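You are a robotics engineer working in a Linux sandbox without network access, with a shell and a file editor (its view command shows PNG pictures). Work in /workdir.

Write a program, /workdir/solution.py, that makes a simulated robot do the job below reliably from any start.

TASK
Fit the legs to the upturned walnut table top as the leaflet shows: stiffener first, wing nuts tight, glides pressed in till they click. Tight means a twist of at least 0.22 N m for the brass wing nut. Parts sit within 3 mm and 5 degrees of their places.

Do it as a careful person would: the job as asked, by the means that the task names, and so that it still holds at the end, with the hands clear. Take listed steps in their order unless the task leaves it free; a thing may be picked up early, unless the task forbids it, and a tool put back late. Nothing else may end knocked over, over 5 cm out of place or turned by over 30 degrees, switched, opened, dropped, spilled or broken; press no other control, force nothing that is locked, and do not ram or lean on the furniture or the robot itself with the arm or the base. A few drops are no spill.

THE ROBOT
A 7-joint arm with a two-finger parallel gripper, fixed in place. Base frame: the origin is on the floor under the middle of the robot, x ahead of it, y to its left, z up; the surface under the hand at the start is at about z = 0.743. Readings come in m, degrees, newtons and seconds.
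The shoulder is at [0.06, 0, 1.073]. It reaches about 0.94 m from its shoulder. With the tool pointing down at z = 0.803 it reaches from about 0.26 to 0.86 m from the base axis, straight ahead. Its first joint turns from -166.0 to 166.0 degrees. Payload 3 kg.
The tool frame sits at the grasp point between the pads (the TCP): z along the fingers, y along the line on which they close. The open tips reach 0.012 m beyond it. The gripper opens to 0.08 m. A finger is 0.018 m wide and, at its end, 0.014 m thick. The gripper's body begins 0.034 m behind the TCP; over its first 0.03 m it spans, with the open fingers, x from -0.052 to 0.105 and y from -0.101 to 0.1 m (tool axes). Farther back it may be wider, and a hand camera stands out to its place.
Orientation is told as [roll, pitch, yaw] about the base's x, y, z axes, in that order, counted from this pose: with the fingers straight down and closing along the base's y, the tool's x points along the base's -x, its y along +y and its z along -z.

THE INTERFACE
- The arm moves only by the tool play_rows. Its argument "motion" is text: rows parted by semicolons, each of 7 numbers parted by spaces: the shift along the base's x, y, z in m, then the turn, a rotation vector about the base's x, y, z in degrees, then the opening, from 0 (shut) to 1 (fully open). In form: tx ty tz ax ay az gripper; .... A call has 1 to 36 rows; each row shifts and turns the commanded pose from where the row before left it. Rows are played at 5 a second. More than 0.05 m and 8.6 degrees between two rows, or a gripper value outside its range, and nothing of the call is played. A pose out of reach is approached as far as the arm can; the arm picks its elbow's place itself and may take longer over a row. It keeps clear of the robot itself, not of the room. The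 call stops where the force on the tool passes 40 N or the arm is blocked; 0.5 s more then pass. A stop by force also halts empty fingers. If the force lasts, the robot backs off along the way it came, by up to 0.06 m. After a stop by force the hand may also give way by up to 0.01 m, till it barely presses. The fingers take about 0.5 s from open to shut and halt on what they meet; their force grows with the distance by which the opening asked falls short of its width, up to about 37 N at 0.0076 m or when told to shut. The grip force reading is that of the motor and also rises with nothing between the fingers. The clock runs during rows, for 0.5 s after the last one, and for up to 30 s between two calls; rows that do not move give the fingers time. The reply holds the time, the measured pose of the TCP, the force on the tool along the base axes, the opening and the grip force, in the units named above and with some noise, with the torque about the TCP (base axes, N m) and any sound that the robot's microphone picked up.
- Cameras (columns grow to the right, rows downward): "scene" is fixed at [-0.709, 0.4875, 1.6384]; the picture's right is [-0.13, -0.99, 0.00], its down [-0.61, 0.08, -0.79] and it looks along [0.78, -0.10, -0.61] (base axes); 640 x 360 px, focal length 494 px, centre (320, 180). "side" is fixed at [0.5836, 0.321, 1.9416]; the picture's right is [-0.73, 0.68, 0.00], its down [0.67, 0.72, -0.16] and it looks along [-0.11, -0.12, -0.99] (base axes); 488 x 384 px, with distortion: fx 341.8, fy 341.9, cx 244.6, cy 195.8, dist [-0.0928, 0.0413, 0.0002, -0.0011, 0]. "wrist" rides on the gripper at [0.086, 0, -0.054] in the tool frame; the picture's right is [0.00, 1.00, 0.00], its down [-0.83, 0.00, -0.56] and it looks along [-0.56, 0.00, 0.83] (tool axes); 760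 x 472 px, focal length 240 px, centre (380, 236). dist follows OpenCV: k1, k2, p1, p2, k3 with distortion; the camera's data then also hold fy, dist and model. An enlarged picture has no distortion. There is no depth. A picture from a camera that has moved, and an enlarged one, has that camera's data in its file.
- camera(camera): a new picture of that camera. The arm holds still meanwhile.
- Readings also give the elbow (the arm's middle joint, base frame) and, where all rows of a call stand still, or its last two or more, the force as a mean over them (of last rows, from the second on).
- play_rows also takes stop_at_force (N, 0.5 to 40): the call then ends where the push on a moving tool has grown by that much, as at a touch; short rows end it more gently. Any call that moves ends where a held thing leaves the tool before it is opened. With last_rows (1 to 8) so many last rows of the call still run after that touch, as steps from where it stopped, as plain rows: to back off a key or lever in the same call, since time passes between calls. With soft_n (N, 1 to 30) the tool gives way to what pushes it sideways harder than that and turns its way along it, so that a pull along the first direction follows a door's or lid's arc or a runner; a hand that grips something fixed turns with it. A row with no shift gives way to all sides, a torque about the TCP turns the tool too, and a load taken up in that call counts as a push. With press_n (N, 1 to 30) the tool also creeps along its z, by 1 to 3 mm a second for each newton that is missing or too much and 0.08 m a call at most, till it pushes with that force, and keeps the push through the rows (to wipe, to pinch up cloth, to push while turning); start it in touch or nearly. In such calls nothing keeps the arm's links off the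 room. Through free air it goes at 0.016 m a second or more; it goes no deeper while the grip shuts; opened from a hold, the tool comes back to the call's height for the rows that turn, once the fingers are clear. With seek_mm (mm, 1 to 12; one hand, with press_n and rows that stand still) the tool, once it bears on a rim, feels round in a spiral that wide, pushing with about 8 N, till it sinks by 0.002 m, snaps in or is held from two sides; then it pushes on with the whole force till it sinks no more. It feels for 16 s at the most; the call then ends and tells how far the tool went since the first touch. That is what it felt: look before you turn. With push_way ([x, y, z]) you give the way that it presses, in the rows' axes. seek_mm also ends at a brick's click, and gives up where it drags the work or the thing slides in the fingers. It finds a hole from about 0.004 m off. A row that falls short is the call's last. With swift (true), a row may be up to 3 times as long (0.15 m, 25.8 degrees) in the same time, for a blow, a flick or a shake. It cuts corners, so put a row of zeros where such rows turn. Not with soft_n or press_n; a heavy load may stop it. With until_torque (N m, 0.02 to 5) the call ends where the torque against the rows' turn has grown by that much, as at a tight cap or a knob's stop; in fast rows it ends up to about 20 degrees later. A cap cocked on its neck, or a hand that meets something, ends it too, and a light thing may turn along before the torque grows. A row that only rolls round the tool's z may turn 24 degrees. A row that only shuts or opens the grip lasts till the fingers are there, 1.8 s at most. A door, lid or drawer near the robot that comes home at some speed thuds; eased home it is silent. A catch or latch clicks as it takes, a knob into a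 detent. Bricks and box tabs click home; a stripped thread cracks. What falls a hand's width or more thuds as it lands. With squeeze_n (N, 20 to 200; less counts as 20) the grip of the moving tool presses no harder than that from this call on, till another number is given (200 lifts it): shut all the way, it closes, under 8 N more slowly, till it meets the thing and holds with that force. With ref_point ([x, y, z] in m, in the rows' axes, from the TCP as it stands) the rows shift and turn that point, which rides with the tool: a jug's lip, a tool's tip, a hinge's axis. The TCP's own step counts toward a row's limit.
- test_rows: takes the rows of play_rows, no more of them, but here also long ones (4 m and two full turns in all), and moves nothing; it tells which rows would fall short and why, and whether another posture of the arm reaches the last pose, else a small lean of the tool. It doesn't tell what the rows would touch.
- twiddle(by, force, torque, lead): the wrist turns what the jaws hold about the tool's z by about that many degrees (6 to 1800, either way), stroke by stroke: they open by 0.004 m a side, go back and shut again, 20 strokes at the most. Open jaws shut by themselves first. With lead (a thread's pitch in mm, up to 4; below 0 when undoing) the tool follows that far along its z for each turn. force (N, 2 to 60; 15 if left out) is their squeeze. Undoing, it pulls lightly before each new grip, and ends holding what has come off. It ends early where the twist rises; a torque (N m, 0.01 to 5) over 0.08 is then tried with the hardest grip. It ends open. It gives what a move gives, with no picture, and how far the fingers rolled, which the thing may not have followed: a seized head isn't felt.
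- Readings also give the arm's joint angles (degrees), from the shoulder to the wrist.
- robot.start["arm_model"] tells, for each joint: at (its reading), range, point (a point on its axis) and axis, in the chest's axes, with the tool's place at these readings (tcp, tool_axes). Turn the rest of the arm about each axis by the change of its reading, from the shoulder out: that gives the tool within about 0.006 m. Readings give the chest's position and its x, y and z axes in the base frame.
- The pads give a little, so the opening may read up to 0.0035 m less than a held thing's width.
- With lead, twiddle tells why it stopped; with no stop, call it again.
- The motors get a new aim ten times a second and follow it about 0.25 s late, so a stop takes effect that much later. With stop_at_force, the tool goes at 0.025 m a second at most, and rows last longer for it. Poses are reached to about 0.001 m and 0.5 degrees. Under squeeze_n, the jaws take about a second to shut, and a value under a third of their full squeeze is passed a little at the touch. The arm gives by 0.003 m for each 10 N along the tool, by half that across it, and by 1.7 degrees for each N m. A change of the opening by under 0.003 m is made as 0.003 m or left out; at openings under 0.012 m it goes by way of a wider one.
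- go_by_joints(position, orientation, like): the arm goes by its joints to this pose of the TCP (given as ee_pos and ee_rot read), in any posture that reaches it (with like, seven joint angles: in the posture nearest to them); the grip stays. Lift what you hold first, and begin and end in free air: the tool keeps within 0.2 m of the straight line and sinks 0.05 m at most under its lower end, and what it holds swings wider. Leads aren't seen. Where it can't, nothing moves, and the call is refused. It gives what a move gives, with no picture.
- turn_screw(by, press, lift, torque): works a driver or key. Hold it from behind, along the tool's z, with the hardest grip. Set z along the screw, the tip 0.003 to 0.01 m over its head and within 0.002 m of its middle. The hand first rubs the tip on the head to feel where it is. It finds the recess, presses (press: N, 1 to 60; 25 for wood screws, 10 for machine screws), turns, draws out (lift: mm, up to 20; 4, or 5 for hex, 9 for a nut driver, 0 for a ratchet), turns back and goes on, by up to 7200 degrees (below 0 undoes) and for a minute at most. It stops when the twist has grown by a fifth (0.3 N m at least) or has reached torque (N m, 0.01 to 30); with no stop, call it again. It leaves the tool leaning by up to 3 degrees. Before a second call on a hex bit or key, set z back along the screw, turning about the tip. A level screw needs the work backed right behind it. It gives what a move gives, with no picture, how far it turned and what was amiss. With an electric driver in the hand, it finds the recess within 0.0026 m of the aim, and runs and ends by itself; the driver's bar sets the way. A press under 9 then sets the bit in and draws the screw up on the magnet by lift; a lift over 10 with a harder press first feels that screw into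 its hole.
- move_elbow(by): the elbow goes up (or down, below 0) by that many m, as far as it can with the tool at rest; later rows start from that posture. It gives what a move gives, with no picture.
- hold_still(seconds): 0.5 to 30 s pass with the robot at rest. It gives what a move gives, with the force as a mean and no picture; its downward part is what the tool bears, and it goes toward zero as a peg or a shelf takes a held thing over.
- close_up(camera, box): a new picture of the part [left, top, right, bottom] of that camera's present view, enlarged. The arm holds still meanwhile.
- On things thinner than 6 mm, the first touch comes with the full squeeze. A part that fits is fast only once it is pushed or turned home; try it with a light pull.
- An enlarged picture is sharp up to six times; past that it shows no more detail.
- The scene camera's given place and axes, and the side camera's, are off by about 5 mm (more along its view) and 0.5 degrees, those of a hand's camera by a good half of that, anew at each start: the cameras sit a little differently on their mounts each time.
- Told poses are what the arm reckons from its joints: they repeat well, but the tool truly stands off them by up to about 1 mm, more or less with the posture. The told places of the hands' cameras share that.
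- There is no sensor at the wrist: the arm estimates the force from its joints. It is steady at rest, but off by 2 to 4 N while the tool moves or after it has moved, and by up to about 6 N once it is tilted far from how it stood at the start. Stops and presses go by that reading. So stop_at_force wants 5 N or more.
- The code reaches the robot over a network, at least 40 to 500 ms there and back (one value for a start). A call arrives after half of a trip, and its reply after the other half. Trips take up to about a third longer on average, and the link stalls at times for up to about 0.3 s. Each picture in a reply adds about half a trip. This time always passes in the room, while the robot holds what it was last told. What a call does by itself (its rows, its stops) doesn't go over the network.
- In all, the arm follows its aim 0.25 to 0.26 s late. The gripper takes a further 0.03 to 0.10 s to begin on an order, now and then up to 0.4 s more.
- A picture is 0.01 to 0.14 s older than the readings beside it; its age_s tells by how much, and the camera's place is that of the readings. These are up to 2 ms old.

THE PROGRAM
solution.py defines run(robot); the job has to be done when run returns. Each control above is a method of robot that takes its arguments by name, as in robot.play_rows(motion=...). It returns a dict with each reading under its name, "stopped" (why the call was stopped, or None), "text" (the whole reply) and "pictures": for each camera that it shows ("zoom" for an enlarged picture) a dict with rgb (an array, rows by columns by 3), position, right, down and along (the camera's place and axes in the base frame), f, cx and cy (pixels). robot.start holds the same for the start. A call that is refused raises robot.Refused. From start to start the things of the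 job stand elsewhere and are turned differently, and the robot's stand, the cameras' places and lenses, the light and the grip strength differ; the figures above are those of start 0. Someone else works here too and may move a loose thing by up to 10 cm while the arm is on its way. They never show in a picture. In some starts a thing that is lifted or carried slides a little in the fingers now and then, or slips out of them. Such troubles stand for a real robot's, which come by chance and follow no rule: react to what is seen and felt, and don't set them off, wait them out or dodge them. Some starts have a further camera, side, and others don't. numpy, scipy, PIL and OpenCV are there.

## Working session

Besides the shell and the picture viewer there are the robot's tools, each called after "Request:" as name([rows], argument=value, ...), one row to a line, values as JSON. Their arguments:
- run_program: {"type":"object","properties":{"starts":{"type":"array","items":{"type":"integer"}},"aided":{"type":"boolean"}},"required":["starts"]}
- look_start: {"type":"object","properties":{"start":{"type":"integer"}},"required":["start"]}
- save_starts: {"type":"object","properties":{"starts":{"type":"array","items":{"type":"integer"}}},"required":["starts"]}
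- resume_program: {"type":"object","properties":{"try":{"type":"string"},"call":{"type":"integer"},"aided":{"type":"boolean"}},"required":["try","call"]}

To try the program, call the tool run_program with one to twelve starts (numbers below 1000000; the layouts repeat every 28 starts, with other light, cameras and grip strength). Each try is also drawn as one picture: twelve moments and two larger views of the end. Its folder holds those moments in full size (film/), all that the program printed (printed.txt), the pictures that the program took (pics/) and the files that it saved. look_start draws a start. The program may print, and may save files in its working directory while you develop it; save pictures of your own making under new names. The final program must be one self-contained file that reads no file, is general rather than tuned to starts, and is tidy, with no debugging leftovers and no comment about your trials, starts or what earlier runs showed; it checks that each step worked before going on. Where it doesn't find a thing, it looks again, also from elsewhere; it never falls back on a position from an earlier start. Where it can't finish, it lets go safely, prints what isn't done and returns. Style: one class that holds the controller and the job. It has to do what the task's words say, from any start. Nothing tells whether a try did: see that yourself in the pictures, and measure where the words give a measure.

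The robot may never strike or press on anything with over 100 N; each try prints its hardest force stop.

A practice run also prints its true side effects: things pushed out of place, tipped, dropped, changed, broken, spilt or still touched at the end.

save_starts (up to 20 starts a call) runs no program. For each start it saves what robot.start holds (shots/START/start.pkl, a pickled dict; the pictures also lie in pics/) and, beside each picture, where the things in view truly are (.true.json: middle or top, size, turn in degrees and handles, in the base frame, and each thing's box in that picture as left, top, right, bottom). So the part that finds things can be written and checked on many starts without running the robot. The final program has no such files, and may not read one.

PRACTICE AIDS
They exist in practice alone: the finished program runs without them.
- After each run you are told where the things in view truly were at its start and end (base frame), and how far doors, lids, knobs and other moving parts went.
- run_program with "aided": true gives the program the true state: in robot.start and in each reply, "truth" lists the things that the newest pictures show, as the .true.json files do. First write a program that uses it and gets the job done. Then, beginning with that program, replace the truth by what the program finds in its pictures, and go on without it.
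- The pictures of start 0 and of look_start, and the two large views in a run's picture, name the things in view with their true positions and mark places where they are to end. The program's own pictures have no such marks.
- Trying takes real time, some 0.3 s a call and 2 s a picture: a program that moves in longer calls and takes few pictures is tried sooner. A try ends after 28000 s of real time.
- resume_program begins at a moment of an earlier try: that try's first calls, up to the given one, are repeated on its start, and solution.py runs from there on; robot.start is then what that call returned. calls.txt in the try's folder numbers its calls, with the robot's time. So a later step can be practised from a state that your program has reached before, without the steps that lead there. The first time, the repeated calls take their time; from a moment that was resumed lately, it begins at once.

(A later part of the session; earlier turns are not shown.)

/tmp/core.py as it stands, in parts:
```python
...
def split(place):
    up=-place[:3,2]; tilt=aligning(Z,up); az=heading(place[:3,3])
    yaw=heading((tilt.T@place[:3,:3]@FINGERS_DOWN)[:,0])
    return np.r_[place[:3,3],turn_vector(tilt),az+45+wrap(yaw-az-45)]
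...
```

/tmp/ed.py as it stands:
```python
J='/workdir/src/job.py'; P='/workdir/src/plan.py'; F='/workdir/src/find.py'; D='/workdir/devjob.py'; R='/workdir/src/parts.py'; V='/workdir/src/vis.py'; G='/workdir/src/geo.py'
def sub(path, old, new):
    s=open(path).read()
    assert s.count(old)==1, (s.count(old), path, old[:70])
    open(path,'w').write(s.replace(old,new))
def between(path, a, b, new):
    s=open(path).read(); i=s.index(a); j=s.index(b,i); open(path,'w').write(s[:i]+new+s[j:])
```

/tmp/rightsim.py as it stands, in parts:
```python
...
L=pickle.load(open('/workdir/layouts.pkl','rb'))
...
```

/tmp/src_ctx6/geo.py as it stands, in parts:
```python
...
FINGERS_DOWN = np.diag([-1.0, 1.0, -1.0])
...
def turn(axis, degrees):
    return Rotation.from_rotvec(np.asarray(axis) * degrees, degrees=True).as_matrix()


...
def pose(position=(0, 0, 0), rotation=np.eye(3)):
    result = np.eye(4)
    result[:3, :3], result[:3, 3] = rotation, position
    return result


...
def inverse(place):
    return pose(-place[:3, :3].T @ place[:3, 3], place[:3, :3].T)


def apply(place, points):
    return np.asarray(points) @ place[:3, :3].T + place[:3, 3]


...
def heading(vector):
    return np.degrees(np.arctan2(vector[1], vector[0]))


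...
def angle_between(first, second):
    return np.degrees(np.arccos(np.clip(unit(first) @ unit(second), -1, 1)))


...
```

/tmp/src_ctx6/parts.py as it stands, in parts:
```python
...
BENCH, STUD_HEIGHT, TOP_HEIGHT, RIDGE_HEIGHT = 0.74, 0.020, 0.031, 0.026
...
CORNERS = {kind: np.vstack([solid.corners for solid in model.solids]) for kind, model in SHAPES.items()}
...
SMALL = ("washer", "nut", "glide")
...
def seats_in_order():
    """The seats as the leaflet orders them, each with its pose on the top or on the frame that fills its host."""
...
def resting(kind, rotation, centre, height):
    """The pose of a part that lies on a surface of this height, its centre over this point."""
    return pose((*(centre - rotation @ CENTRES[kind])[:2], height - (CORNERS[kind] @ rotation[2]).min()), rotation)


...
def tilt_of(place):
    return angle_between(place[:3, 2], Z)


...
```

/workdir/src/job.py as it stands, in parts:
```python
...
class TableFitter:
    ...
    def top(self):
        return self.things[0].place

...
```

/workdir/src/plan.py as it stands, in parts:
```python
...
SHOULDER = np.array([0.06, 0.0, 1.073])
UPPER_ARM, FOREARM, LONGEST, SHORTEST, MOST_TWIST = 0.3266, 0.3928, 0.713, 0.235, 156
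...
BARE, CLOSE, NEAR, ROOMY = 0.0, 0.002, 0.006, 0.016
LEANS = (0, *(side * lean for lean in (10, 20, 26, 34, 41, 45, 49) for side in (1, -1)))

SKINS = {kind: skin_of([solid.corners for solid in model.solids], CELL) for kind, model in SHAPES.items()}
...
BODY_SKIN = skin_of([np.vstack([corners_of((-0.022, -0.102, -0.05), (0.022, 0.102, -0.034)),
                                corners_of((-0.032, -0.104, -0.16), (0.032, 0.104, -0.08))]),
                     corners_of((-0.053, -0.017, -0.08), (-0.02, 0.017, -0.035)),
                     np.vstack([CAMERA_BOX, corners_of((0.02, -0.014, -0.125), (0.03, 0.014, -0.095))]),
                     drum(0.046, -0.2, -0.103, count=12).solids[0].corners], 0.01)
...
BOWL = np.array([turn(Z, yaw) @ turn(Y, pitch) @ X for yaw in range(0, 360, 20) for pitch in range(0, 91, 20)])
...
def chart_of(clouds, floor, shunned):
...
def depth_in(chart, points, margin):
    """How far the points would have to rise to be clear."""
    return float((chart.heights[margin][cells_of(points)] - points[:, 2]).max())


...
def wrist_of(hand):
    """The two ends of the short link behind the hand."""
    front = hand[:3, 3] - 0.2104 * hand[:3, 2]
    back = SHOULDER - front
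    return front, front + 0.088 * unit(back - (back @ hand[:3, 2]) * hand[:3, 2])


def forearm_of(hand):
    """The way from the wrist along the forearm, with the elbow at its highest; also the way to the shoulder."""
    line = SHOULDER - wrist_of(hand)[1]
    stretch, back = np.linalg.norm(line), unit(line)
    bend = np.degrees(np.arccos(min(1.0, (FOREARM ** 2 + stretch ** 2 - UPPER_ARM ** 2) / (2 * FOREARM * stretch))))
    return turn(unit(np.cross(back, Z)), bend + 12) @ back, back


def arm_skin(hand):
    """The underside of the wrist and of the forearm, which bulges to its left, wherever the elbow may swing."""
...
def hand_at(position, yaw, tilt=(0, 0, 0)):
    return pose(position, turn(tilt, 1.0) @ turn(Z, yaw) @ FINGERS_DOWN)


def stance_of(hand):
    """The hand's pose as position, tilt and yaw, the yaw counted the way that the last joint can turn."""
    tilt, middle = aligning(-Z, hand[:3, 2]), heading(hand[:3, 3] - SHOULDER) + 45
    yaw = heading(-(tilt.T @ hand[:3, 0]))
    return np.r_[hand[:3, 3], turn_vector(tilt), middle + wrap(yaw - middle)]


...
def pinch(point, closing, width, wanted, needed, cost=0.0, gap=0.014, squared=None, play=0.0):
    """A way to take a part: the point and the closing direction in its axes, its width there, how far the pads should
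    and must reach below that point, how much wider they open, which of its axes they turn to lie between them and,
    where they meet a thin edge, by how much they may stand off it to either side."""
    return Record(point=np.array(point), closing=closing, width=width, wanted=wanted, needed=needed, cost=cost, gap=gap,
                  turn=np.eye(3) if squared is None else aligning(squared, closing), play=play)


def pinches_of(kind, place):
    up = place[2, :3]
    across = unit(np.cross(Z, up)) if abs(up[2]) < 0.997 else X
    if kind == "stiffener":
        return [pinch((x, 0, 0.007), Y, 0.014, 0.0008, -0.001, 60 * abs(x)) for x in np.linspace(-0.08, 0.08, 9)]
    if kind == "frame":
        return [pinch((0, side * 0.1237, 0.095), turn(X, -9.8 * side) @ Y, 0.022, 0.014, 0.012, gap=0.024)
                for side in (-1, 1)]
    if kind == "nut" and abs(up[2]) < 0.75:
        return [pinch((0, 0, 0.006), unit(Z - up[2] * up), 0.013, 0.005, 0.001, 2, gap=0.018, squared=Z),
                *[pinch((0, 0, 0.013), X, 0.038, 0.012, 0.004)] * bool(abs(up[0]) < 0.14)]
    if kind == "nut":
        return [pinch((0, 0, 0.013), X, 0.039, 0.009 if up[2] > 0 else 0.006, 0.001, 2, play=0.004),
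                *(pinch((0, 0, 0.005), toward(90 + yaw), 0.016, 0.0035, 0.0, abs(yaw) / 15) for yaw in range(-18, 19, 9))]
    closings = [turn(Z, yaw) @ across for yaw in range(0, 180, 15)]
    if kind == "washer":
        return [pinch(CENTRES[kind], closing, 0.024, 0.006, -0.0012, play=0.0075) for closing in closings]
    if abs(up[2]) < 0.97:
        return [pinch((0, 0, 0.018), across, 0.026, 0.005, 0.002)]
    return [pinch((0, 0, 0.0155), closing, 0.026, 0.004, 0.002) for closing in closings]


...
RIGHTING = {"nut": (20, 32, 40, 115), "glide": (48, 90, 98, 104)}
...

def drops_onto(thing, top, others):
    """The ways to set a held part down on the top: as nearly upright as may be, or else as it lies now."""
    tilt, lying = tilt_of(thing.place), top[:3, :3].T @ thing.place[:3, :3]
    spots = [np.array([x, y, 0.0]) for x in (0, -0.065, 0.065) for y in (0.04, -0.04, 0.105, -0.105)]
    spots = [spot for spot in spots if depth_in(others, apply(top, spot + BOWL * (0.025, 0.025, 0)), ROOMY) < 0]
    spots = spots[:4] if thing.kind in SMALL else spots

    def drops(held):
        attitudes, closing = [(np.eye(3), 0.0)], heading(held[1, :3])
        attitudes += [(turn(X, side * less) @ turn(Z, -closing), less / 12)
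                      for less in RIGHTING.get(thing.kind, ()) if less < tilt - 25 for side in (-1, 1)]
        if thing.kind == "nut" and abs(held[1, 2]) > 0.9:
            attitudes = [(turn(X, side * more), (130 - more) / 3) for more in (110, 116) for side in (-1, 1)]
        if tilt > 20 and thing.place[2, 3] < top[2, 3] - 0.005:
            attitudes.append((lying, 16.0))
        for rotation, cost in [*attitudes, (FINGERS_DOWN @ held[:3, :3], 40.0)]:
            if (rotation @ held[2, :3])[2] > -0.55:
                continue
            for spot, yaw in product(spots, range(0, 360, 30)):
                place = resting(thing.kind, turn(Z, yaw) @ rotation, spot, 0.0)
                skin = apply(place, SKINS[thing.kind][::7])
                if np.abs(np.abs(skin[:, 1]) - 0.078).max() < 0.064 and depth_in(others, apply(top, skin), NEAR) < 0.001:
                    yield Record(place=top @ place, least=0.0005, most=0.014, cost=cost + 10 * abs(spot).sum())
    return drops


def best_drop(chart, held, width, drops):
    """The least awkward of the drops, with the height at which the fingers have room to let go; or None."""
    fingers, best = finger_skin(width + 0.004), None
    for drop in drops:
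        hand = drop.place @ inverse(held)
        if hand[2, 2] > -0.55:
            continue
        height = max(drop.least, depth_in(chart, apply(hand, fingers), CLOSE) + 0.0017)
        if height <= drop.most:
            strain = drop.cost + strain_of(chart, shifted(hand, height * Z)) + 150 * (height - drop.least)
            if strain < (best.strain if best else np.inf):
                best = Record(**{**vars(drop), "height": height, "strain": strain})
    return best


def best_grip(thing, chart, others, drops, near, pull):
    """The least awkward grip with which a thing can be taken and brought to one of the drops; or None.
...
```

```bash
cd /workdir; sed -i 's/0.001, 2, play=0.004)/0.0015, 2, play=0.0075)/' src/plan.py; python3 /tmp/t4.py | head -3; sed -i "s/if kind=='nut': A=.*/if kind=='nut': A=[A[1],A[2],np.eye(3),A[1],A[4],np.eye(3),A[0]]/" /tmp/rightsim.py; (timeout 500 python3 /tmp/rightsim.py nut 1 42 > /tmp/o1.txt & timeout 500 python3 /tmp/rightsim.py nut 2 42 > /tmp/o2.txt; wait); cat /tmp/o1.txt /tmp/o2.txt | grep -c seat; cat /tmp/o1.txt /tmp/o2.txt | grep -v seat; cat /tmp/o1.txt | head -14
```

```text
9
0.039 -90 -49:B22 -45:B15 -41:B8 -34: -26: -20: -10:B62 0:B65 10:FB67 20:FB71 26:FB74 34:FB79 41:FB76 45:FB79 49:FB81
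0.039 90 -49:FB81 -45:FB78 -41:FB76 -34:FB78 -26:FB74 -20:FB71 -10:FB67 0:B65 10:B62 20: 26: 34: 41: 45: 49:
24
6 [300. 113.] t121 w13/l0->t116/l26/h6 w13/l0->t116/l26/h6 w13/l0->t116/l26/h6 w13/l0->t116/l26/h6 w13/l0->t116/l26/h6 w13/l0->t116/l26/h6 w13/l0->t116/l26/h6 LOOP
13 [ 60. -21.] t90 w13/l0->t116/l32/h9 w13/l0->t116/l26/h6 w13/l0->t116/l26/h6 w13/l0->t116/l26/h6 w13/l0->t116/l26/h6 w13/l0->t116/l26/h6 w13/l10->t116/l28/h7 LOOP
4 [ 300. -102.] t121 w13/l0->t116/l26/h6 w13/l0->t116/l26/h6 w13/l0->t116/l26/h6 w13/l0->t116/l26/h6 w13/l0->t116/l26/h6 w13/l0->t116/l26/h6 w13/l0->t116/l26/h6 LOOP
4 [ 346. -120.] t90 w13/l20->t116/l26/h5 w13/l0->t116/l26/h6 w13/l0->t116/l26/h6 w13/l0->t116/l26/h6 w13/l0->t116/l26/h6 w13/l0->t116/l26/h6 w13/l0->t116/l26/h6 LOOP
8 [416. 192.] t180 FAIL 0s
7 [304.  25.] t121 w13/l0->t116/l26/h6 w13/l0->t116/l26/h6 w13/l0->t116/l26/h6 w13/l0->t116/l26/h6 w13/l0->t116/l26/h6 w13/l0->t116/l26/h6 w13/l0->t116/l26/h6 LOOP
13 [197.  10.] t90 w13/l0->t116/l32/h9 w13/l0->t116/l26/h6 w13/l0->t116/l26/h6 w13/l0->t116/l26/h6 w13/l0->t116/l26/h6 w13/l0->t116/l26/h6 w13/l10->t116/l28/h7 LOOP
10 [ 379. -125.] t121 w13/l0->t116/l26/h6 w13/l0->t116/l26/h6 w13/l0->t116/l26/h6 w13/l0->t116/l26/h6 w13/l0->t116/l26/h6 w13/l0->t116/l26/h6 w13/l0->t116/l26/h6 LOOP
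5 [236.  63.] t90 FAIL 0s
4 [254.  11.] t180 w16/l20->t115/l45/h0 w13/l0->t116/l26/h6 w13/l0->t116/l26/h6 w13/l0->t116/l26/h6 w13/l0->t116/l26/h6 w13/l0->t116/l26/h6 w13/l0->t116/l26/h6 LOOP
9 [323.  88.] t121 w13/l0->t116/l26/h6 w13/l0->t116/l26/h6 w13/l0->t116/l26/h6 w13/l0->t116/l26/h6 w13/l0->t116/l26/h6 w13/l0->t116/l26/h6 w13/l0->t116/l26/h6 LOOP
5 [296. 113.] t90 w13/l0->t116/l32/h9 w13/l0->t116/l26/h6 w13/l0->t116/l26/h6 w13/l0->t116/l26/h6 w13/l0->t116/l26/h6 w13/l0->t116/l26/h6 w13/l0->t116/l26/h6 LOOP
8 [ 361. -114.] t121 w13/l0->t116/l26/h6 w13/l0->t116/l26/h6 w13/l0->t116/l26/h6 w13/l0->t116/l26/h6 w13/l0->t116/l26/h6 w13/l0->t116/l26/h6 w13/l0->t116/l26/h6 LOOP
7 [72.  0.] t90 w13/l0->t116/l32/h9 w13/l0->t116/l26/h6 w13/l0->t116/l26/h6 w13/l0->t116/l26/h6 w13/l0->t116/l26/h6 w13/l0->t116/l26/h6 w13/l0->t116/l26/h6 LOOP
5 [240. -30.] t180 w16/l20->t115/l45/h0 w13/l0->t116/l26/h6 w13/l0->t116/l26/h6 w13/l0->t116/l26/h6 w13/l0->t116/l26/h6 w13/l0->t116/l26/h6 w13/l0->t116/l26/h6 LOOP
6 [51. 84.] t121 w13/l0->t116/l26/h6 w13/l0->t116/l26/h6 w13/l0->t116/l26/h6 w13/l0->t116/l26/h6 w13/l0->t116/l26/h6 w13/l0->t116/l26/h6 w13/l0->t116/l26/h6 LOOP
12 [485.  71.] t90 w13/l0->t116/l32/h9 w13/l0->t116/l26/h6 w13/l0->t116/l26/h6 w13/l0->t116/l26/h6 w13/l0->t116/l26/h6 w13/l0->t116/l26/h6 w13/l20->t116/l32/h7 LOOP
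3 [ 369. -160.] t121 w13/l0->t116/l26/h6 w13/l0->t116/l26/h6 w13/l0->t116/l26/h6 w13/l0->t116/l26/h6 w13/l0->t116/l26/h6 w13/l0->t116/l26/h6 w13/l0->t116/l26/h6 LOOP
9 [248.  -9.] t90 w13/l0->t116/l32/h9 w13/l0->t116/l26/h6 w13/l0->t116/l26/h6 w13/l0->t116/l26/h6 w13/l0->t116/l26/h6 w13/l0->t116/l26/h6 w13/l0->t116/l26/h6 LOOP
2 [-109.  -22.] t180 w16/l34->t115/l31/h0 w38/l0->t121/l0/h1 w13/l0->t116/l26/h6 w13/l0->t116/l26/h6 w13/l0->t116/l26/h6 w13/l0->t116/l26/h6 w13/l10->t116/l28/h7 LOOP
3 [-35. -40.] t121 w13/l0->t116/l26/h6 w13/l0->t116/l26/h6 w13/l0->t116/l26/h6 w13/l0->t116/l26/h6 w13/l0->t116/l26/h6 w13/l0->t116/l26/h6 w13/l0->t116/l26/h6 LOOP
13 [226. 146.] t90 FAIL 0s
6 [318.  91.] t121 w13/l0->t116/l26/h6 w13/l0->t116/l26/h6 w13/l0->t116/l26/h6 w13/l0->t116/l26/h6 w13/l0->t116/l26/h6 w13/l0->t116/l26/h6 w13/l0->t116/l26/h6 LOOP
13 [ 284. -104.] t90 w13/l0->t116/l32/h9 w13/l0->t116/l26/h6 w13/l0->t116/l26/h6 w13/l0->t116/l26/h6 w13/l0->t116/l26/h6 w13/l0->t116/l26/h6 w13/l0->t116/l26/h6 LOOP
13 [439.  14.] t180 w16/l41->t115/l24/h0 w13/l0->t116/l26/h6 w13/l0->t116/l26/h6 w13/l0->t116/l26/h6 w13/l0->t116/l26/h6 w13/l0->t116/l26/h6 w13/l0->t116/l26/h6 LOOP
8 [ 327. -140.] t121 w13/l0->t116/l26/h6 w13/l0->t116/l26/h6 w13/l0->t116/l26/h6 w13/l0->t116/l26/h6 w13/l0->t116/l26/h6 w13/l0->t116/l26/h6 w13/l0->t116/l26/h6 LOOP
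3 [ 57. -54.] t90 w13/l20->t116/l46/h9 w13/l0->t116/l26/h6 w13/l0->t116/l26/h6 w13/l0->t116/l26/h6 w13/l0->t116/l26/h6 w13/l0->t116/l26/h6 w13/l0->t116/l26/h6 LOOP
11 [-61. -20.] t121 w13/l0->t116/l26/h6 w13/l0->t116/l26/h6 w13/l0->t116/l26/h6 w13/l0->t116/l26/h6 w13/l0->t116/l26/h6 w13/l0->t116/l26/h6 w13/l0->t116/l26/h6 LOOP
11 [353.  80.] t90 w13/l0->t116/l32/h9 w13/l0->t116/l26/h6 w13/l0->t116/l26/h6 w13/l0->t116/l26/h6 w13/l0->t116/l26/h6 w13/l0->t116/l26/h6 w13/l0->t116/l26/h6 LOOP
5 [-47. -23.] t180 w16/l20->t115/l45/h0 w13/l0->t116/l26/h6 w13/l0->t116/l26/h6 w13/l0->t116/l26/h6 w13/l0->t116/l26/h6 w13/l0->t116/l26/h6 w13/l0->t116/l26/h6 LOOP
11 [ 497. -157.] t121 w13/l0->t116/l26/h6 w13/l0->t116/l26/h6 w13/l0->t116/l26/h6 w13/l0->t116/l26/h6 w13/l0->t116/l26/h6 w13/l0->t116/l26/h6 w13/l0->t116/l26/h6 LOOP
4 [247.  -3.] t90 w13/l0->t116/l32/h9 w13/l0->t116/l26/h6 w13/l0->t116/l26/h6 w13/l0->t116/l26/h6 w13/l0->t116/l26/h6 w13/l0->t116/l26/h6 w13/l0->t116/l26/h6 LOOP
2 [250.  88.] t121 w13/l0->t116/l26/h6 w13/l0->t116/l26/h6 w13/l0->t116/l26/h6 w13/l0->t116/l26/h6 w13/l10->t116/l28/h7 w13/l0->t116/l26/h6 w13/l0->t116/l26/h6 LOOP
6 [191. 137.] t90 w13/l49->t90/l0/h0 w13/l20->t116/l26/h6 w13/l20->t116/l32/h7 w13/l0->t116/l26/h6 w13/l0->t116/l26/h6 w13/l0->t116/l26/h6 w13/l0->t116/l26/h6 LOOP
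6 [ 46. 110.] t180 w16/l34->t115/l31/h0 w13/l0->t116/l26/h6 w13/l0->t116/l26/h6 w13/l0->t116/l26/h6 w13/l0->t116/l26/h6 w13/l0->t116/l26/h6 w13/l0->t116/l26/h6 LOOP
13 [ 95. -61.] t121 w13/l10->t116/l28/h5 w13/l0->t116/l26/h6 w13/l0->t116/l26/h6 w13/l0->t116/l26/h6 w13/l0->t116/l26/h6 w13/l0->t116/l26/h6 w13/l10->t116/l28/h7 LOOP
3 [70. 78.] t90 w13/l0->t116/l32/h9 w13/l0->t116/l26/h6 w13/l0->t116/l26/h6 w13/l0->t116/l26/h6 w13/l0->t116/l26/h6 w13/l0->t116/l26/h6 w13/l0->t116/l26/h6 LOOP
0 [-99.  77.] t121 w13/l20->t110/l28/h5 w13/l0->t116/l26/h6 w13/l0->t116/l26/h6 w13/l0->t116/l26/h6 w13/l0->t116/l26/h6 w13/l0->t110/l20/h4 w13/l0->t110/l20/h4 LOOP
0 [189. -31.] t90 w13/l10->t110/l22/h3 w13/l0->t116/l26/h6 w13/l0->t116/l26/h6 w13/l0->t116/l26/h6 w13/l0->t116/l26/h6 w13/l0->t110/l20/h4 w13/l20->t116/l32/h7 LOOP
6 [357. -92.] t180 w16/l41->t115/l24/h0 w13/l0->t116/l26/h6 w13/l0->t116/l26/h6 w13/l0->t116/l26/h6 w13/l0->t116/l26/h6 w13/l0->t116/l26/h6 w13/l0->t116/l26/h6 LOOP
1 [ 90. -17.] t121 w13/l10->t116/l28/h7 w13/l0->t116/l26/h6 w13/l0->t116/l26/h6 w13/l0->t116/l26/h6 w13/l0->t116/l26/h6 w13/l0->t116/l26/h6 w13/l0->t116/l26/h6 LOOP
9 [409. -39.] t90 w13/l0->t116/l32/h9 w13/l0->t116/l26/h6 w13/l0->t116/l26/h6 w13/l0->t116/l26/h6 w13/l0->t116/l26/h6 w13/l0->t116/l26/h6 w13/l0->t116/l26/h6 LOOP
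9 [ 465. -199.] t121 w13/l0->t116/l26/h6 w13/l0->t116/l26/h6 w13/l0->t116/l26/h6 w13/l0->t116/l26/h6 w13/l0->t116/l26/h6 w13/l0->t116/l26/h6 w13/l0->t116/l26/h6 LOOP
4 [513.  37.] t90 FAIL 0s
1 [24. 28.] t180 w16/l26->t115/l39/h0 w13/l0->t116/l26/h6 w13/l0->t116/l26/h6 w13/l0->t116/l26/h6 w13/l0->t116/l26/h6 w13/l0->t116/l26/h6 w13/l0->t116/l26/h6 LOOP
12 [240. 196.] t121 w13/l20->t116/l32/h7 w13/l0->t116/l26/h6 w13/l0->t116/l26/h6 w13/l0->t116/l26/h6 w13/l0->t116/l26/h6 w13/l0->t116/l26/h6 w13/l20->t116/l32/h7 LOOP
9 [297.  95.] t90 w13/l20->t116/l26/h5 w13/l0->t116/l26/h6 w13/l0->t116/l26/h6 w13/l0->t116/l26/h6 w13/l0->t116/l26/h6 w13/l0->t116/l26/h6 w13/l0->t116/l26/h6 LOOP
12 [185.  17.] t121 w13/l10->t116/l28/h5 w13/l0->t116/l26/h6 w13/l0->t116/l26/h6 w13/l0->t116/l26/h6 w13/l0->t116/l26/h6 w13/l10->t116/l28/h7 w13/l0->t116/l26/h6 LOOP
13 [231. 139.] t90 w13/l0->t116/l32/h9 w13/l0->t116/l26/h6 w13/l0->t116/l26/h6 w13/l0->t116/l26/h6 w13/l0->t116/l26/h6 w13/l0->t116/l26/h6 w13/l10->t116/l28/h7 LOOP
2 [242. 155.] t180 w16/l20->t115/l45/h0 w13/l0->t116/l26/h6 w13/l10->t116/l28/h7 w13/l0->t116/l26/h6 w13/l0->t116/l26/h6 w13/l0->t116/l26/h6 w13/l0->t116/l26/h6 LOOP
11 [ 441. -139.] t121 w13/l0->t116/l26/h6 w13/l0->t116/l26/h6 w13/l0->t116/l26/h6 w13/l0->t116/l26/h6 w13/l0->t116/l26/h6 w13/l0->t116/l26/h6 w13/l0->t116/l26/h6 LOOP
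3 [292. -98.] t90 w13/l10->t116/l27/h7 w13/l0->t116/l26/h6 w13/l0->t116/l26/h6 w13/l0->t116/l26/h6 w13/l0->t116/l26/h6 w13/l0->t116/l26/h6 w13/l0->t116/l26/h6 LOOP
2 [264. -27.] t121 w13/l0->t116/l26/h6 w13/l0->t116/l26/h6 w13/l0->t116/l26/h6 w13/l0->t116/l26/h6 w13/l10->t116/l28/h7 w13/l0->t116/l26/h6 w13/l0->t116/l26/h6 LOOP
3 [313.  46.] t90 w13/l0->t116/l32/h9 w13/l0->t116/l26/h6 w13/l0->t116/l26/h6 w13/l0->t116/l26/h6 w13/l0->t116/l26/h6 w13/l0->t116/l26/h6 w13/l0->t116/l26/h6 LOOP
1 [-47. -32.] t180 w16/l41->t115/l24/h0 w13/l0->t116/l26/h6 w13/l0->t116/l26/h6 w13/l0->t116/l26/h6 w13/l0->t116/l26/h6 w13/l0->t116/l26/h6 w13/l0->t116/l26/h6 LOOP
1 [395. 118.] t121 w13/l0->t116/l26/h6 w13/l0->t116/l26/h6 w13/l0->t116/l26/h6 w13/l0->t116/l26/h6 w13/l0->t116/l26/h6 w13/l0->t116/l26/h6 w13/l0->t116/l26/h6 LOOP
9 [-49.  20.] t90 w13/l10->t116/l38/h9 w13/l0->t116/l26/h6 w13/l0->t116/l26/h6 w13/l0->t116/l26/h6 w13/l0->t116/l26/h6 w13/l0->t116/l26/h6 w13/l0->t116/l26/h6 LOOP
7 [186.  72.] t121 w13/l20->t116/l32/h7 w13/l0->t116/l26/h6 w13/l0->t116/l26/h6 w13/l0->t116/l26/h6 w13/l0->t116/l26/h6 w13/l0->t116/l26/h6 w13/l0->t116/l26/h6 LOOP
5 [ 63. 100.] t90 w13/l41->t90/l0/h0 w13/l20->t116/l26/h6 w13/l0->t116/l26/h6 w13/l0->t116/l26/h6 w13/l0->t116/l26/h6 w13/l0->t116/l26/h6 w13/l0->t116/l26/h6 LOOP
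3 [286. -16.] t180 w16/l41->t115/l24/h0 w13/l0->t116/l26/h6 w13/l0->t116/l26/h6 w13/l0->t116/l26/h6 w13/l0->t116/l26/h6 w13/l0->t116/l26/h6 w13/l0->t116/l26/h6 LOOP
6 [300. 113.] t121 w13/l0->t116/l26/h6 w13/l0->t116/l26/h6 w13/l0->t116/l26/h6 w13/l0->t116/l26/h6 w13/l0->t116/l26/h6 w13/l0->t116/l26/h6 w13/l0->t116/l26/h6 LOOP
13 [ 60. -21.] t90 w13/l0->t116/l32/h9 w13/l0->t116/l26/h6 w13/l0->t116/l26/h6 w13/l0->t116/l26/h6 w13/l0->t116/l26/h6 w13/l0->t116/l26/h6 w13/l10->t116/l28/h7 LOOP
6 [295. -49.] t0 seat 0s
4 [ 300. -102.] t121 w13/l0->t116/l26/h6 w13/l0->t116/l26/h6 w13/l0->t116/l26/h6 w13/l0->t116/l26/h6 w13/l0->t116/l26/h6 w13/l0->t116/l26/h6 w13/l0->t116/l26/h6 LOOP
4 [ 346. -120.] t90 w13/l20->t116/l26/h5 w13/l0->t116/l26/h6 w13/l0->t116/l26/h6 w13/l0->t116/l26/h6 w13/l0->t116/l26/h6 w13/l0->t116/l26/h6 w13/l0->t116/l26/h6 LOOP
3 [69. 16.] t0 seat 0s
8 [416. 192.] t180 FAIL 0s
7 [304.  25.] t121 w13/l0->t116/l26/h6 w13/l0->t116/l26/h6 w13/l0->t116/l26/h6 w13/l0->t116/l26/h6 w13/l0->t116/l26/h6 w13/l0->t116/l26/h6 w13/l0->t116/l26/h6 LOOP
13 [197.  10.] t90 w13/l0->t116/l32/h9 w13/l0->t116/l26/h6 w13/l0->t116/l26/h6 w13/l0->t116/l26/h6 w13/l0->t116/l26/h6 w13/l0->t116/l26/h6 w13/l10->t116/l28/h7 LOOP
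12 [-84.  21.] t0 seat 0s
10 [ 379. -125.] t121 w13/l0->t116/l26/h6 w13/l0->t116/l26/h6 w13/l0->t116/l26/h6 w13/l0->t116/l26/h6 w13/l0->t116/l26/h6 w13/l0->t116/l26/h6 w13/l0->t116/l26/h6 LOOP
5 [236.  63.] t90 FAIL 0s
1 [271. 189.] t0 seat 0s
4 [254.  11.] t180 w16/l20->t115/l45/h0 w13/l0->t116/l26/h6 w13/l0->t116/l26/h6 w13/l0->t116/l26/h6 w13/l0->t116/l26/h6 w13/l0->t116/l26/h6 w13/l0->t116/l26/h6 LOOP
```

```bash
cd /workdir; sed -i 's|(turn(X, side \* more), (130 - more) / 3) for more|(turn(X, side * more), 140 - more) for more|' src/plan.py; (timeout 550 python3 /tmp/rightsim.py nut 1 42 > /tmp/o1.txt & timeout 550 python3 /tmp/rightsim.py glide 2 42 > /tmp/o2.txt; wait); for f in /tmp/o1.txt /tmp/o2.txt; do wc -l < $f; grep -c seat $f; grep -v seat $f | cut -c1-140 | head -8; head -6 $f | cut -c1-140; done
```

```text
42
30
6 [300. 113.] t121 w38/l0->t121/l0/h0 w13/l0->t116/l26/h6 w13/l0->t116/l26/h6 w13/l0->t116/l26/h6 w13/l0->t116/l26/h6 w13/l0->t116/l26/h6 w1
4 [ 300. -102.] t121 w38/l0->t121/l0/h0 w13/l0->t116/l26/h6 w13/l20->t116/l32/h7 w13/l0->t116/l26/h6 w13/l0->t116/l26/h6 w13/l0->t116/l26/h6
4 [ 346. -120.] t90 w13/l0->t90/l0/h0 w13/l20->t116/l26/h6 w13/l0->t116/l26/h6 w13/l0->t116/l26/h6 w13/l0->t116/l26/h6 w13/l0->t116/l26/h6 w
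8 [416. 192.] t180 FAIL 0s
5 [236.  63.] t90 FAIL 0s
4 [254.  11.] t180 w16/l20->t115/l45/h0 w13/l0->t116/l26/h6 w13/l0->t116/l26/h6 w13/l0->t116/l26/h6 w13/l0->t116/l26/h6 w13/l0->t116/l26/h6 
6 [51. 84.] t121 w13/l0->t116/l26/h6 w13/l0->t116/l26/h6 w13/l0->t116/l26/h6 w13/l0->t116/l26/h6 w13/l0->t116/l26/h6 w13/l0->t116/l26/h6 w13
13 [226. 146.] t90 FAIL 0s
6 [300. 113.] t121 w38/l0->t121/l0/h0 w13/l0->t116/l26/h6 w13/l0->t116/l26/h6 w13/l0->t116/l26/h6 w13/l0->t116/l26/h6 w13/l0->t116/l26/h6 w1
13 [ 60. -21.] t90 w13/l0->t116/l32/h9 w38/l34->t40/l47/h0 seat 3s
6 [295. -49.] t0 seat 0s
4 [ 300. -102.] t121 w38/l0->t121/l0/h0 w13/l0->t116/l26/h6 w13/l20->t116/l32/h7 w13/l0->t116/l26/h6 w13/l0->t116/l26/h6 w13/l0->t116/l26/h6
4 [ 346. -120.] t90 w13/l0->t90/l0/h0 w13/l20->t116/l26/h6 w13/l0->t116/l26/h6 w13/l0->t116/l26/h6 w13/l0->t116/l26/h6 w13/l0->t116/l26/h6 w
3 [69. 16.] t0 seat 0s
42
38
8 [-234.  128.] t48 FAIL 0s
13 [-446. -114.] t90 FAIL 0s
3 [-103. -231.] t48 FAIL 0s
7 [-226.   47.] t48 FAIL 0s
11 [-249.  -98.] t180 w26/l0->t180/l0/h0 w26/l45->t104/l31/h0 seat 16s
4 [  74. -135.] t90 seat 0s
5 [-251. -119.] t48 w26/l20->t48/l20/h0 seat 1s
2 [-185.  -40.] t180 w26/l49->t104/l27/h0 w26/l0->t48/l42/h0 seat 4s
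6 [102. -90.] t90 seat 0s
9 [-303.  120.] t48 seat 0s
```

```bash
cd /workdir; cat > /tmp/t5.py <<'EOF'
exec(open('/tmp/rightsim.py').read().split("if __name__")[0])
_p=pinches_of
def pinches_of(kind,place): return [w for w in _p(kind,place) if w.width>0.03]
for s in (6,4):
    th=copy.deepcopy(L[s]); top=th[0].place; bench=top[2,3]-TOP_HEIGHT; seats=seats_in_order()
    for seat in seats[:7]:
        t=next(t for t in th if t.kind==seat.kind and not any(x.part is t for x in seats)); seat.part=t; t.place=top@seat.place
    t=[t for t in th if t.kind=='nut'][0]
    def chart(*wo): return chart_of([apply(t.place,SKINS[t.kind]) for t in th if not any(t is w for w in wo)],bench,[])
    o=chart(t); print('layout',s,top[:2,3])
    for y in (0.04,-0.04,-0.105,0.105):
        out=[]
        for yaw in range(0,360,30):
            t.place=top@resting('nut',turn(Z,yaw)@turn(X,121),np.array([0,y,0]),0)
            dr=drops_onto(t,top,o); g=best_grip(t,chart(),o,dr,hand_at((0.4,0,1),0),0.003)
            if g:
                held=inverse(g.hand)@g.part; d=best_drop(o,held,g.pinch.width,dr(held)); out.append('%4.0f/%3.0f'%(g.cost,tilt_of(d.place)))
            else: out.append('    -   ')
        print('%6.3f'%y,*out)
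EOF
python3 /tmp/t5.py
```

```text
layout 6 [0.439 0.41 ]
 0.040   43/121   43/121   43/121   43/121   43/121   43/121   43/121   43/121   43/121   43/121   43/121   43/121
-0.040   43/121   43/121   43/121   43/121   43/121   44/131   43/121   43/121   43/121   43/121   43/121   43/121
-0.105   43/121   43/121   43/121   43/121   43/121   43/121   43/121   43/121   43/121   43/121   43/121   43/121
 0.105   43/121   43/121   43/121   43/121   43/121   43/121   43/121   43/121   43/121   43/121   43/121   43/121
layout 4 [0.509 0.41 ]
 0.040   43/121   43/121   44/121   44/121   44/121   43/121   43/121   43/121   44/121   44/121   44/121   43/121
-0.040   43/121   43/121   44/121   44/121   44/121   44/131   43/121   43/121   44/121   44/121   44/121   43/121
-0.105   43/121   43/121   43/121   44/121   44/121   43/121   43/121   43/121   43/121   44/121   44/121   43/121
 0.105   43/121   43/121   43/121   44/121   44/121   43/121   43/121   43/121   43/121   44/121   44/121   43/121
```

```bash
cd /workdir; cat > /tmp/t6.py <<'EOF'
exec(open('/tmp/t5.py').read().split("for s in (6,4)")[0])
def why(ch,h):
    stretch=np.linalg.norm(wrist_of(h)[1]-SHOULDER)
    forearm, back = forearm_of(h); flex = angle_between(back, -h[:3, 2]) - angle_between(back, forearm)
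    tw=abs(stance_of(h)[6] - heading(h[:3, 3] - SHOULDER) - 45)
    return 'B'*(depth_in(ch,apply(h,BODY_SKIN),NEAR)>-0.003)+'A'*(depth_in(ch,arm_skin(h),NEAR)>-0.003)+'x'*int(flex<-22)+'t'*int(tw>MOST_TWIST)+'s'*int(not SHORTEST<stretch<LONGEST) or 'ok'
for s in (6,3):
    th=copy.deepcopy(L[s]); top=th[0].place; bench=top[2,3]-TOP_HEIGHT; seats=seats_in_order()
    for seat in seats[:7]:
        t=next(t for t in th if t.kind==seat.kind and not any(x.part is t for x in seats)); seat.part=t; t.place=top@seat.place
    t=[t for t in th if t.kind=='nut'][0]
    def chart(*wo): return chart_of([apply(t.place,SKINS[t.kind]) for t in th if not any(t is w for w in wo)],bench,[])
    o=chart(t); print('layout',s,top[:2,3],heading(top[:3,1])-heading(top[:3,3]-SHOULDER))
    for y in (-0.105,0.105):
      for lean in (-49,-45,-41,-34,-26,26,34,41,45,49):
        print('%6.3f %3d'%(y,lean),*['%5s'%why(o,pose(apply(top,(0,y,0.0155)),top[:3,:3]@turn(Z,yaw)@turn(Y,lean)@FINGERS_DOWN)) for yaw in range(0,360,30)])
EOF
python3 /tmp/t6.py
```

```text
layout 6 [0.439 0.41 ] -2.312932718615002
-0.105 -49    BA    BA    Bx    Bx    Bx    BA    BA     B     B     B    Bt   BAt
-0.105 -45    BA     B    Bx     x    Bx     B    BA     B     B     B    Bt    Bt
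-0.105 -41    BA     B    Bx     x    Bx     B    BA     B     B     B    Bt   BAt
-0.105 -34     B     B    Bx     x    Bx     B     B     B     B     B    Bt    Bt
-0.105 -26     B    ok     B     x     B     A     B    ok    ok    ok     t     t
-0.105  26    ok    ok    ok    ok    ok    ok    ok    ok     B     x    Bt    At
-0.105  34    ok     B    ok    ok    ok     B    ok    ok    Bx     x   Bxt     t
-0.105  41    BA     B    ok    ok    ok    BA    BA     B    Bx     x   Bxt    Bt
-0.105  45    BA     B    ok    ok    ok     B    BA     B    Bx     x   Bxt    Bt
-0.105  49    BA     B     B     B     B    BA    BA    BA    Bx     x   Bxt   BAt
 0.105 -49    BA     B     B    Bx     B     B    BA    BA    Bs    Bs   Bts   BAt
 0.105 -45    BA    BA     B    Bx     B     B    BA     B    Bs     s   Bts    Bt
 0.105 -41    BA    BA     B    Bx     B     B    BA     B    Bs     s   Bts    Bt
 0.105 -34     B     B     B     B     B     B     B     B     B    ok    Bt    Bt
 0.105 -26     B    ok    ok    ok    ok    ok     B    ok     B    ok    Bt     t
 0.105  26    ok    ok     B    ok     B    ok    ok    ok    ok    ok     t     t
 0.105  34    ok    ok     B    ok     B    ok    ok     B    ok    ok     t    Bt
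 0.105  41    BA     B    Bs     s    Bs     B    BA    BA    ok     x     t    Bt
 0.105  45    BA     B    Bs     s    Bs     B    BA    BA    ok     x     t    Bt
 0.105  49    BA    BA    Bs     s    Bs    BA    BA     B     B    Bx    Bt    Bt
layout 3 [0.403 0.304] 3.4277305631705204
-0.105 -49    BA    BA   Bxs    Bx   Bxs    BA    BA     B     B     B    Bt   BAt
-0.105 -45    BA     B   Bxs     x   Bxs     B    BA     B     B     B    Bt    Bt
-0.105 -41    BA     B   Bxs     x   Bxs     B    BA     B     B     B    Bt   BAt
-0.105 -34     B     B   Bxs    xs   Bxs     B     B     B     B     B    Bt    Bt
-0.105 -26     B    ok   Bxs    xs   Bxs     A     B    ok    ok    ok     t     t
-0.105  26    ok    ok    ok    ok    ok    ok    ok    ok   Bxs    xs  Bxts    At
-0.105  34    ok     B    ok    ok    ok     B    ok    ok   Bxs    xs  Bxts     t
-0.105  41    BA     B    ok    ok    ok    BA    BA     B   Bxs     x  Bxts    Bt
-0.105  45    BA     B    ok    ok    ok     B    BA     B   Bxs     x  Bxts    Bt
-0.105  49    BA     B     B     B     B    BA    BA    BA   Bxs     x  Bxts   BAt
 0.105 -49    BA     B    Bx    Bx    Bx     B    BA    BA     B     B    Bt   BAt
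 0.105 -45    BA     B    Bx    Bx    Bx     B    BA     B     B     B    Bt    Bt
 0.105 -41    BA     B    Bx    Bx     B     B    BA     B     B    ok    Bt    Bt
 0.105 -34     B     B     B    Bx     B     B     B     B     B    ok    Bt    Bt
 0.105 -26     B    ok    ok    ok    ok    ok     B    ok     B    ok    Bt     t
 0.105  26    ok    ok     B    ok     B    ok    ok    ok    ok    ok     t     t
 0.105  34    ok    ok     B    ok     B    ok    ok     B    ok     x     t    Bt
 0.105  41    BA     B     B    ok     B     B    BA     B     x     x     t    Bt
 0.105  45    BA     B     B    ok     B     B    BA     B     x     x    xt    Bt
 0.105  49    BA    BA     B    ok     B    BA    BA     B    Bx    Bx   Bxt    Bt
```

```bash
cd /workdir; cat > /tmp/p6.py <<'EOF'
exec(open('/tmp/ed.py').read())
between(P,"def drops_onto(","def best_drop(",'''def drops_onto(thing, top, others):
    """The ways to set a held part down on the top: as nearly upright as may be, or else as it lies now.
    At the top's ends the hand has room to lean far, so parts that lie wrong are also righted there."""
    tilt, lying = tilt_of(thing.place), top[:3, :3].T @ thing.place[:3, :3]
    spots = [np.array([x, y, 0.0]) for x in (0, -0.065, 0.065) for y in (0.04, -0.04, 0.105, -0.105)]
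    spots = [spot for spot in spots if depth_in(others, apply(top, spot + BOWL * (0.025, 0.025, 0)), ROOMY) < 0]
    spots = spots[:4] if thing.kind in SMALL else spots
    ends = [np.array([x, 0, 0]) for x in (-0.183, 0.183)]

    def drops(held):
        attitudes, closing = [(np.eye(3), 0.0)], heading(held[1, :3])
        attitudes += [(turn(X, side * less) @ turn(Z, -closing), less / 12)
                      for less in RIGHTING.get(thing.kind, ()) if less < tilt - 25 for side in (-1, 1)]
        if thing.kind == "nut" and abs(held[1, 2]) > 0.9:
            attitudes = [(turn(X, side * more), 140 - more) for more in (110, 116) for side in (-1, 1)]
        elif tilt > 20 and thing.place[2, 3] < top[2, 3] - 0.005:
            attitudes.append((lying, 22.0))
        for rotation, cost in [*attitudes, (FINGERS_DOWN @ held[:3, :3], 40.0)]:
            if (rotation @ held[2, :3])[2] > -0.55:
                continue
            for spot, yaw in product(spots + ends * (thing.kind == "nut" and 0 < cost < 4), range(0, 360, 30)):
                place = resting(thing.kind, turn(Z, yaw) @ rotation, spot, 0.0)
                skin = apply(place, SKINS[thing.kind][::7])
                if np.all(np.abs(skin[:, :2]) < (0.197, 0.142)) and depth_in(others, apply(top, skin), NEAR) < 0.001:
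                    crosswise = 4 * abs(place[0, 2]) * (cost > 5)
                    yield Record(place=top @ place, least=0.0005, most=0.014, cost=cost + crosswise + 10 * abs(spot).sum())
    return drops


''')
sub(P,"LEANS = (0, *(side * lean for lean in (10, 20, 26, 34, 41, 45, 49)","LEANS = (0, *(side * lean for lean in (10, 20, 27, 34, 41, 45, 49)")
EOF
python3 /tmp/p6.py; python3 /tmp/t5.py; python3 - <<'EOF'
exec(open('/workdir/dev.py').read())
# spots at y=+-0.04 must keep small parts out of the groove
print(CORNERS['nut'][:,0].max())
EOF
```

```text
layout 6 [0.439 0.41 ]
 0.040   14/ 40   43/121   13/ 40   14/ 40   12/ 40   13/ 40   12/ 40   12/ 40   12/ 40   14/ 40   15/ 32   13/ 40
-0.040   43/121   43/121   43/121   14/ 40   13/ 40   12/ 40   12/ 40   12/ 40   12/ 40   43/121   15/ 40   14/ 40
-0.105   43/121   43/121   43/121   15/ 40   43/121   13/ 32   12/ 40   14/ 32   43/121   14/ 40   15/ 40   43/121
 0.105   13/ 40   15/ 40   43/121   15/ 40   12/ 40   43/121   13/ 40   43/121   14/ 40   14/ 40   43/121   14/ 40
layout 4 [0.509 0.41 ]
 0.040   14/ 40   43/121   12/ 40   13/ 40   12/ 40   13/ 40   13/ 40   12/ 40   12/ 40   14/ 40   44/121   13/ 40
-0.040   14/ 40   43/121   14/ 40   14/ 40   13/ 40   12/ 40   12/ 40   12/ 40   13/ 40   44/121   16/ 40   14/ 40
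-0.105   43/121   43/121   13/ 40   15/ 40   44/121   13/ 32   12/ 40   14/ 32   43/121   14/ 40   15/ 40   43/121
 0.105   13/ 40   14/ 40   43/121   15/ 40   12/ 40   43/121   43/121   43/121   15/ 40   14/ 40   44/121   14/ 40
0.0194
```

```bash
cd /workdir; cat > /tmp/p7.py <<'EOF'
exec(open('/tmp/ed.py').read())
sub(P,"""                if np.all(np.abs(skin[:, :2]) < (0.197, 0.142)) and depth_in(others, apply(top, skin), NEAR) < 0.001:
""","""                on_top, in_groove = (np.all(np.abs(skin[:, :2]) < half, axis=1) for half in ((0.197, 0.142), (0.16, 0.014)))
                if on_top.all() and not in_groove.any() and depth_in(others, apply(top, skin), NEAR) < 0.001:
""")
EOF
python3 /tmp/p7.py; (timeout 550 python3 /tmp/rightsim.py nut 1 42 > /tmp/o1.txt & timeout 550 python3 /tmp/rightsim.py nut 2 42 > /tmp/o2.txt; wait); for f in /tmp/o1.txt /tmp/o2.txt; do wc -l < $f; grep -c seat $f; grep -v seat $f | cut -c1-140 | head -8; head -5 $f | cut -c1-140; done
```

```text
42
39
8 [416. 192.] t180 FAIL 0s
5 [236.  63.] t90 FAIL 0s
13 [226. 146.] t90 FAIL 0s
6 [300. 113.] t121 w38/l27->t40/l54/h0 seat 2s
13 [ 60. -21.] t90 w13/l0->t116/l32/h9 w38/l45->t32/l44/h0 seat 5s
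6 [295. -49.] t0 seat 0s
4 [ 300. -102.] t121 w38/l27->t40/l54/h0 seat 3s
4 [ 346. -120.] t90 w13/l20->t116/l26/h5 w38/l34->t40/l47/h0 seat 4s
42
41
4 [513.  37.] t90 FAIL 0s
11 [ 497. -157.] t121 w38/l0->t121/l0/h0 w38/l34->t40/l47/h0 seat 5s
4 [247.  -3.] t90 w13/l0->t116/l32/h9 w13/l0->t116/l26/h6 w38/l34->t40/l47/h0 seat 5s
5 [237.  10.] t0 seat 0s
2 [250.  88.] t121 w13/l0->t116/l26/h6 w38/l34->t40/l47/h0 seat 3s
6 [191. 137.] t90 w13/l49->t90/l0/h0 w13/l20->t116/l26/h6 w38/l34->t40/l47/h0 seat 5s
```

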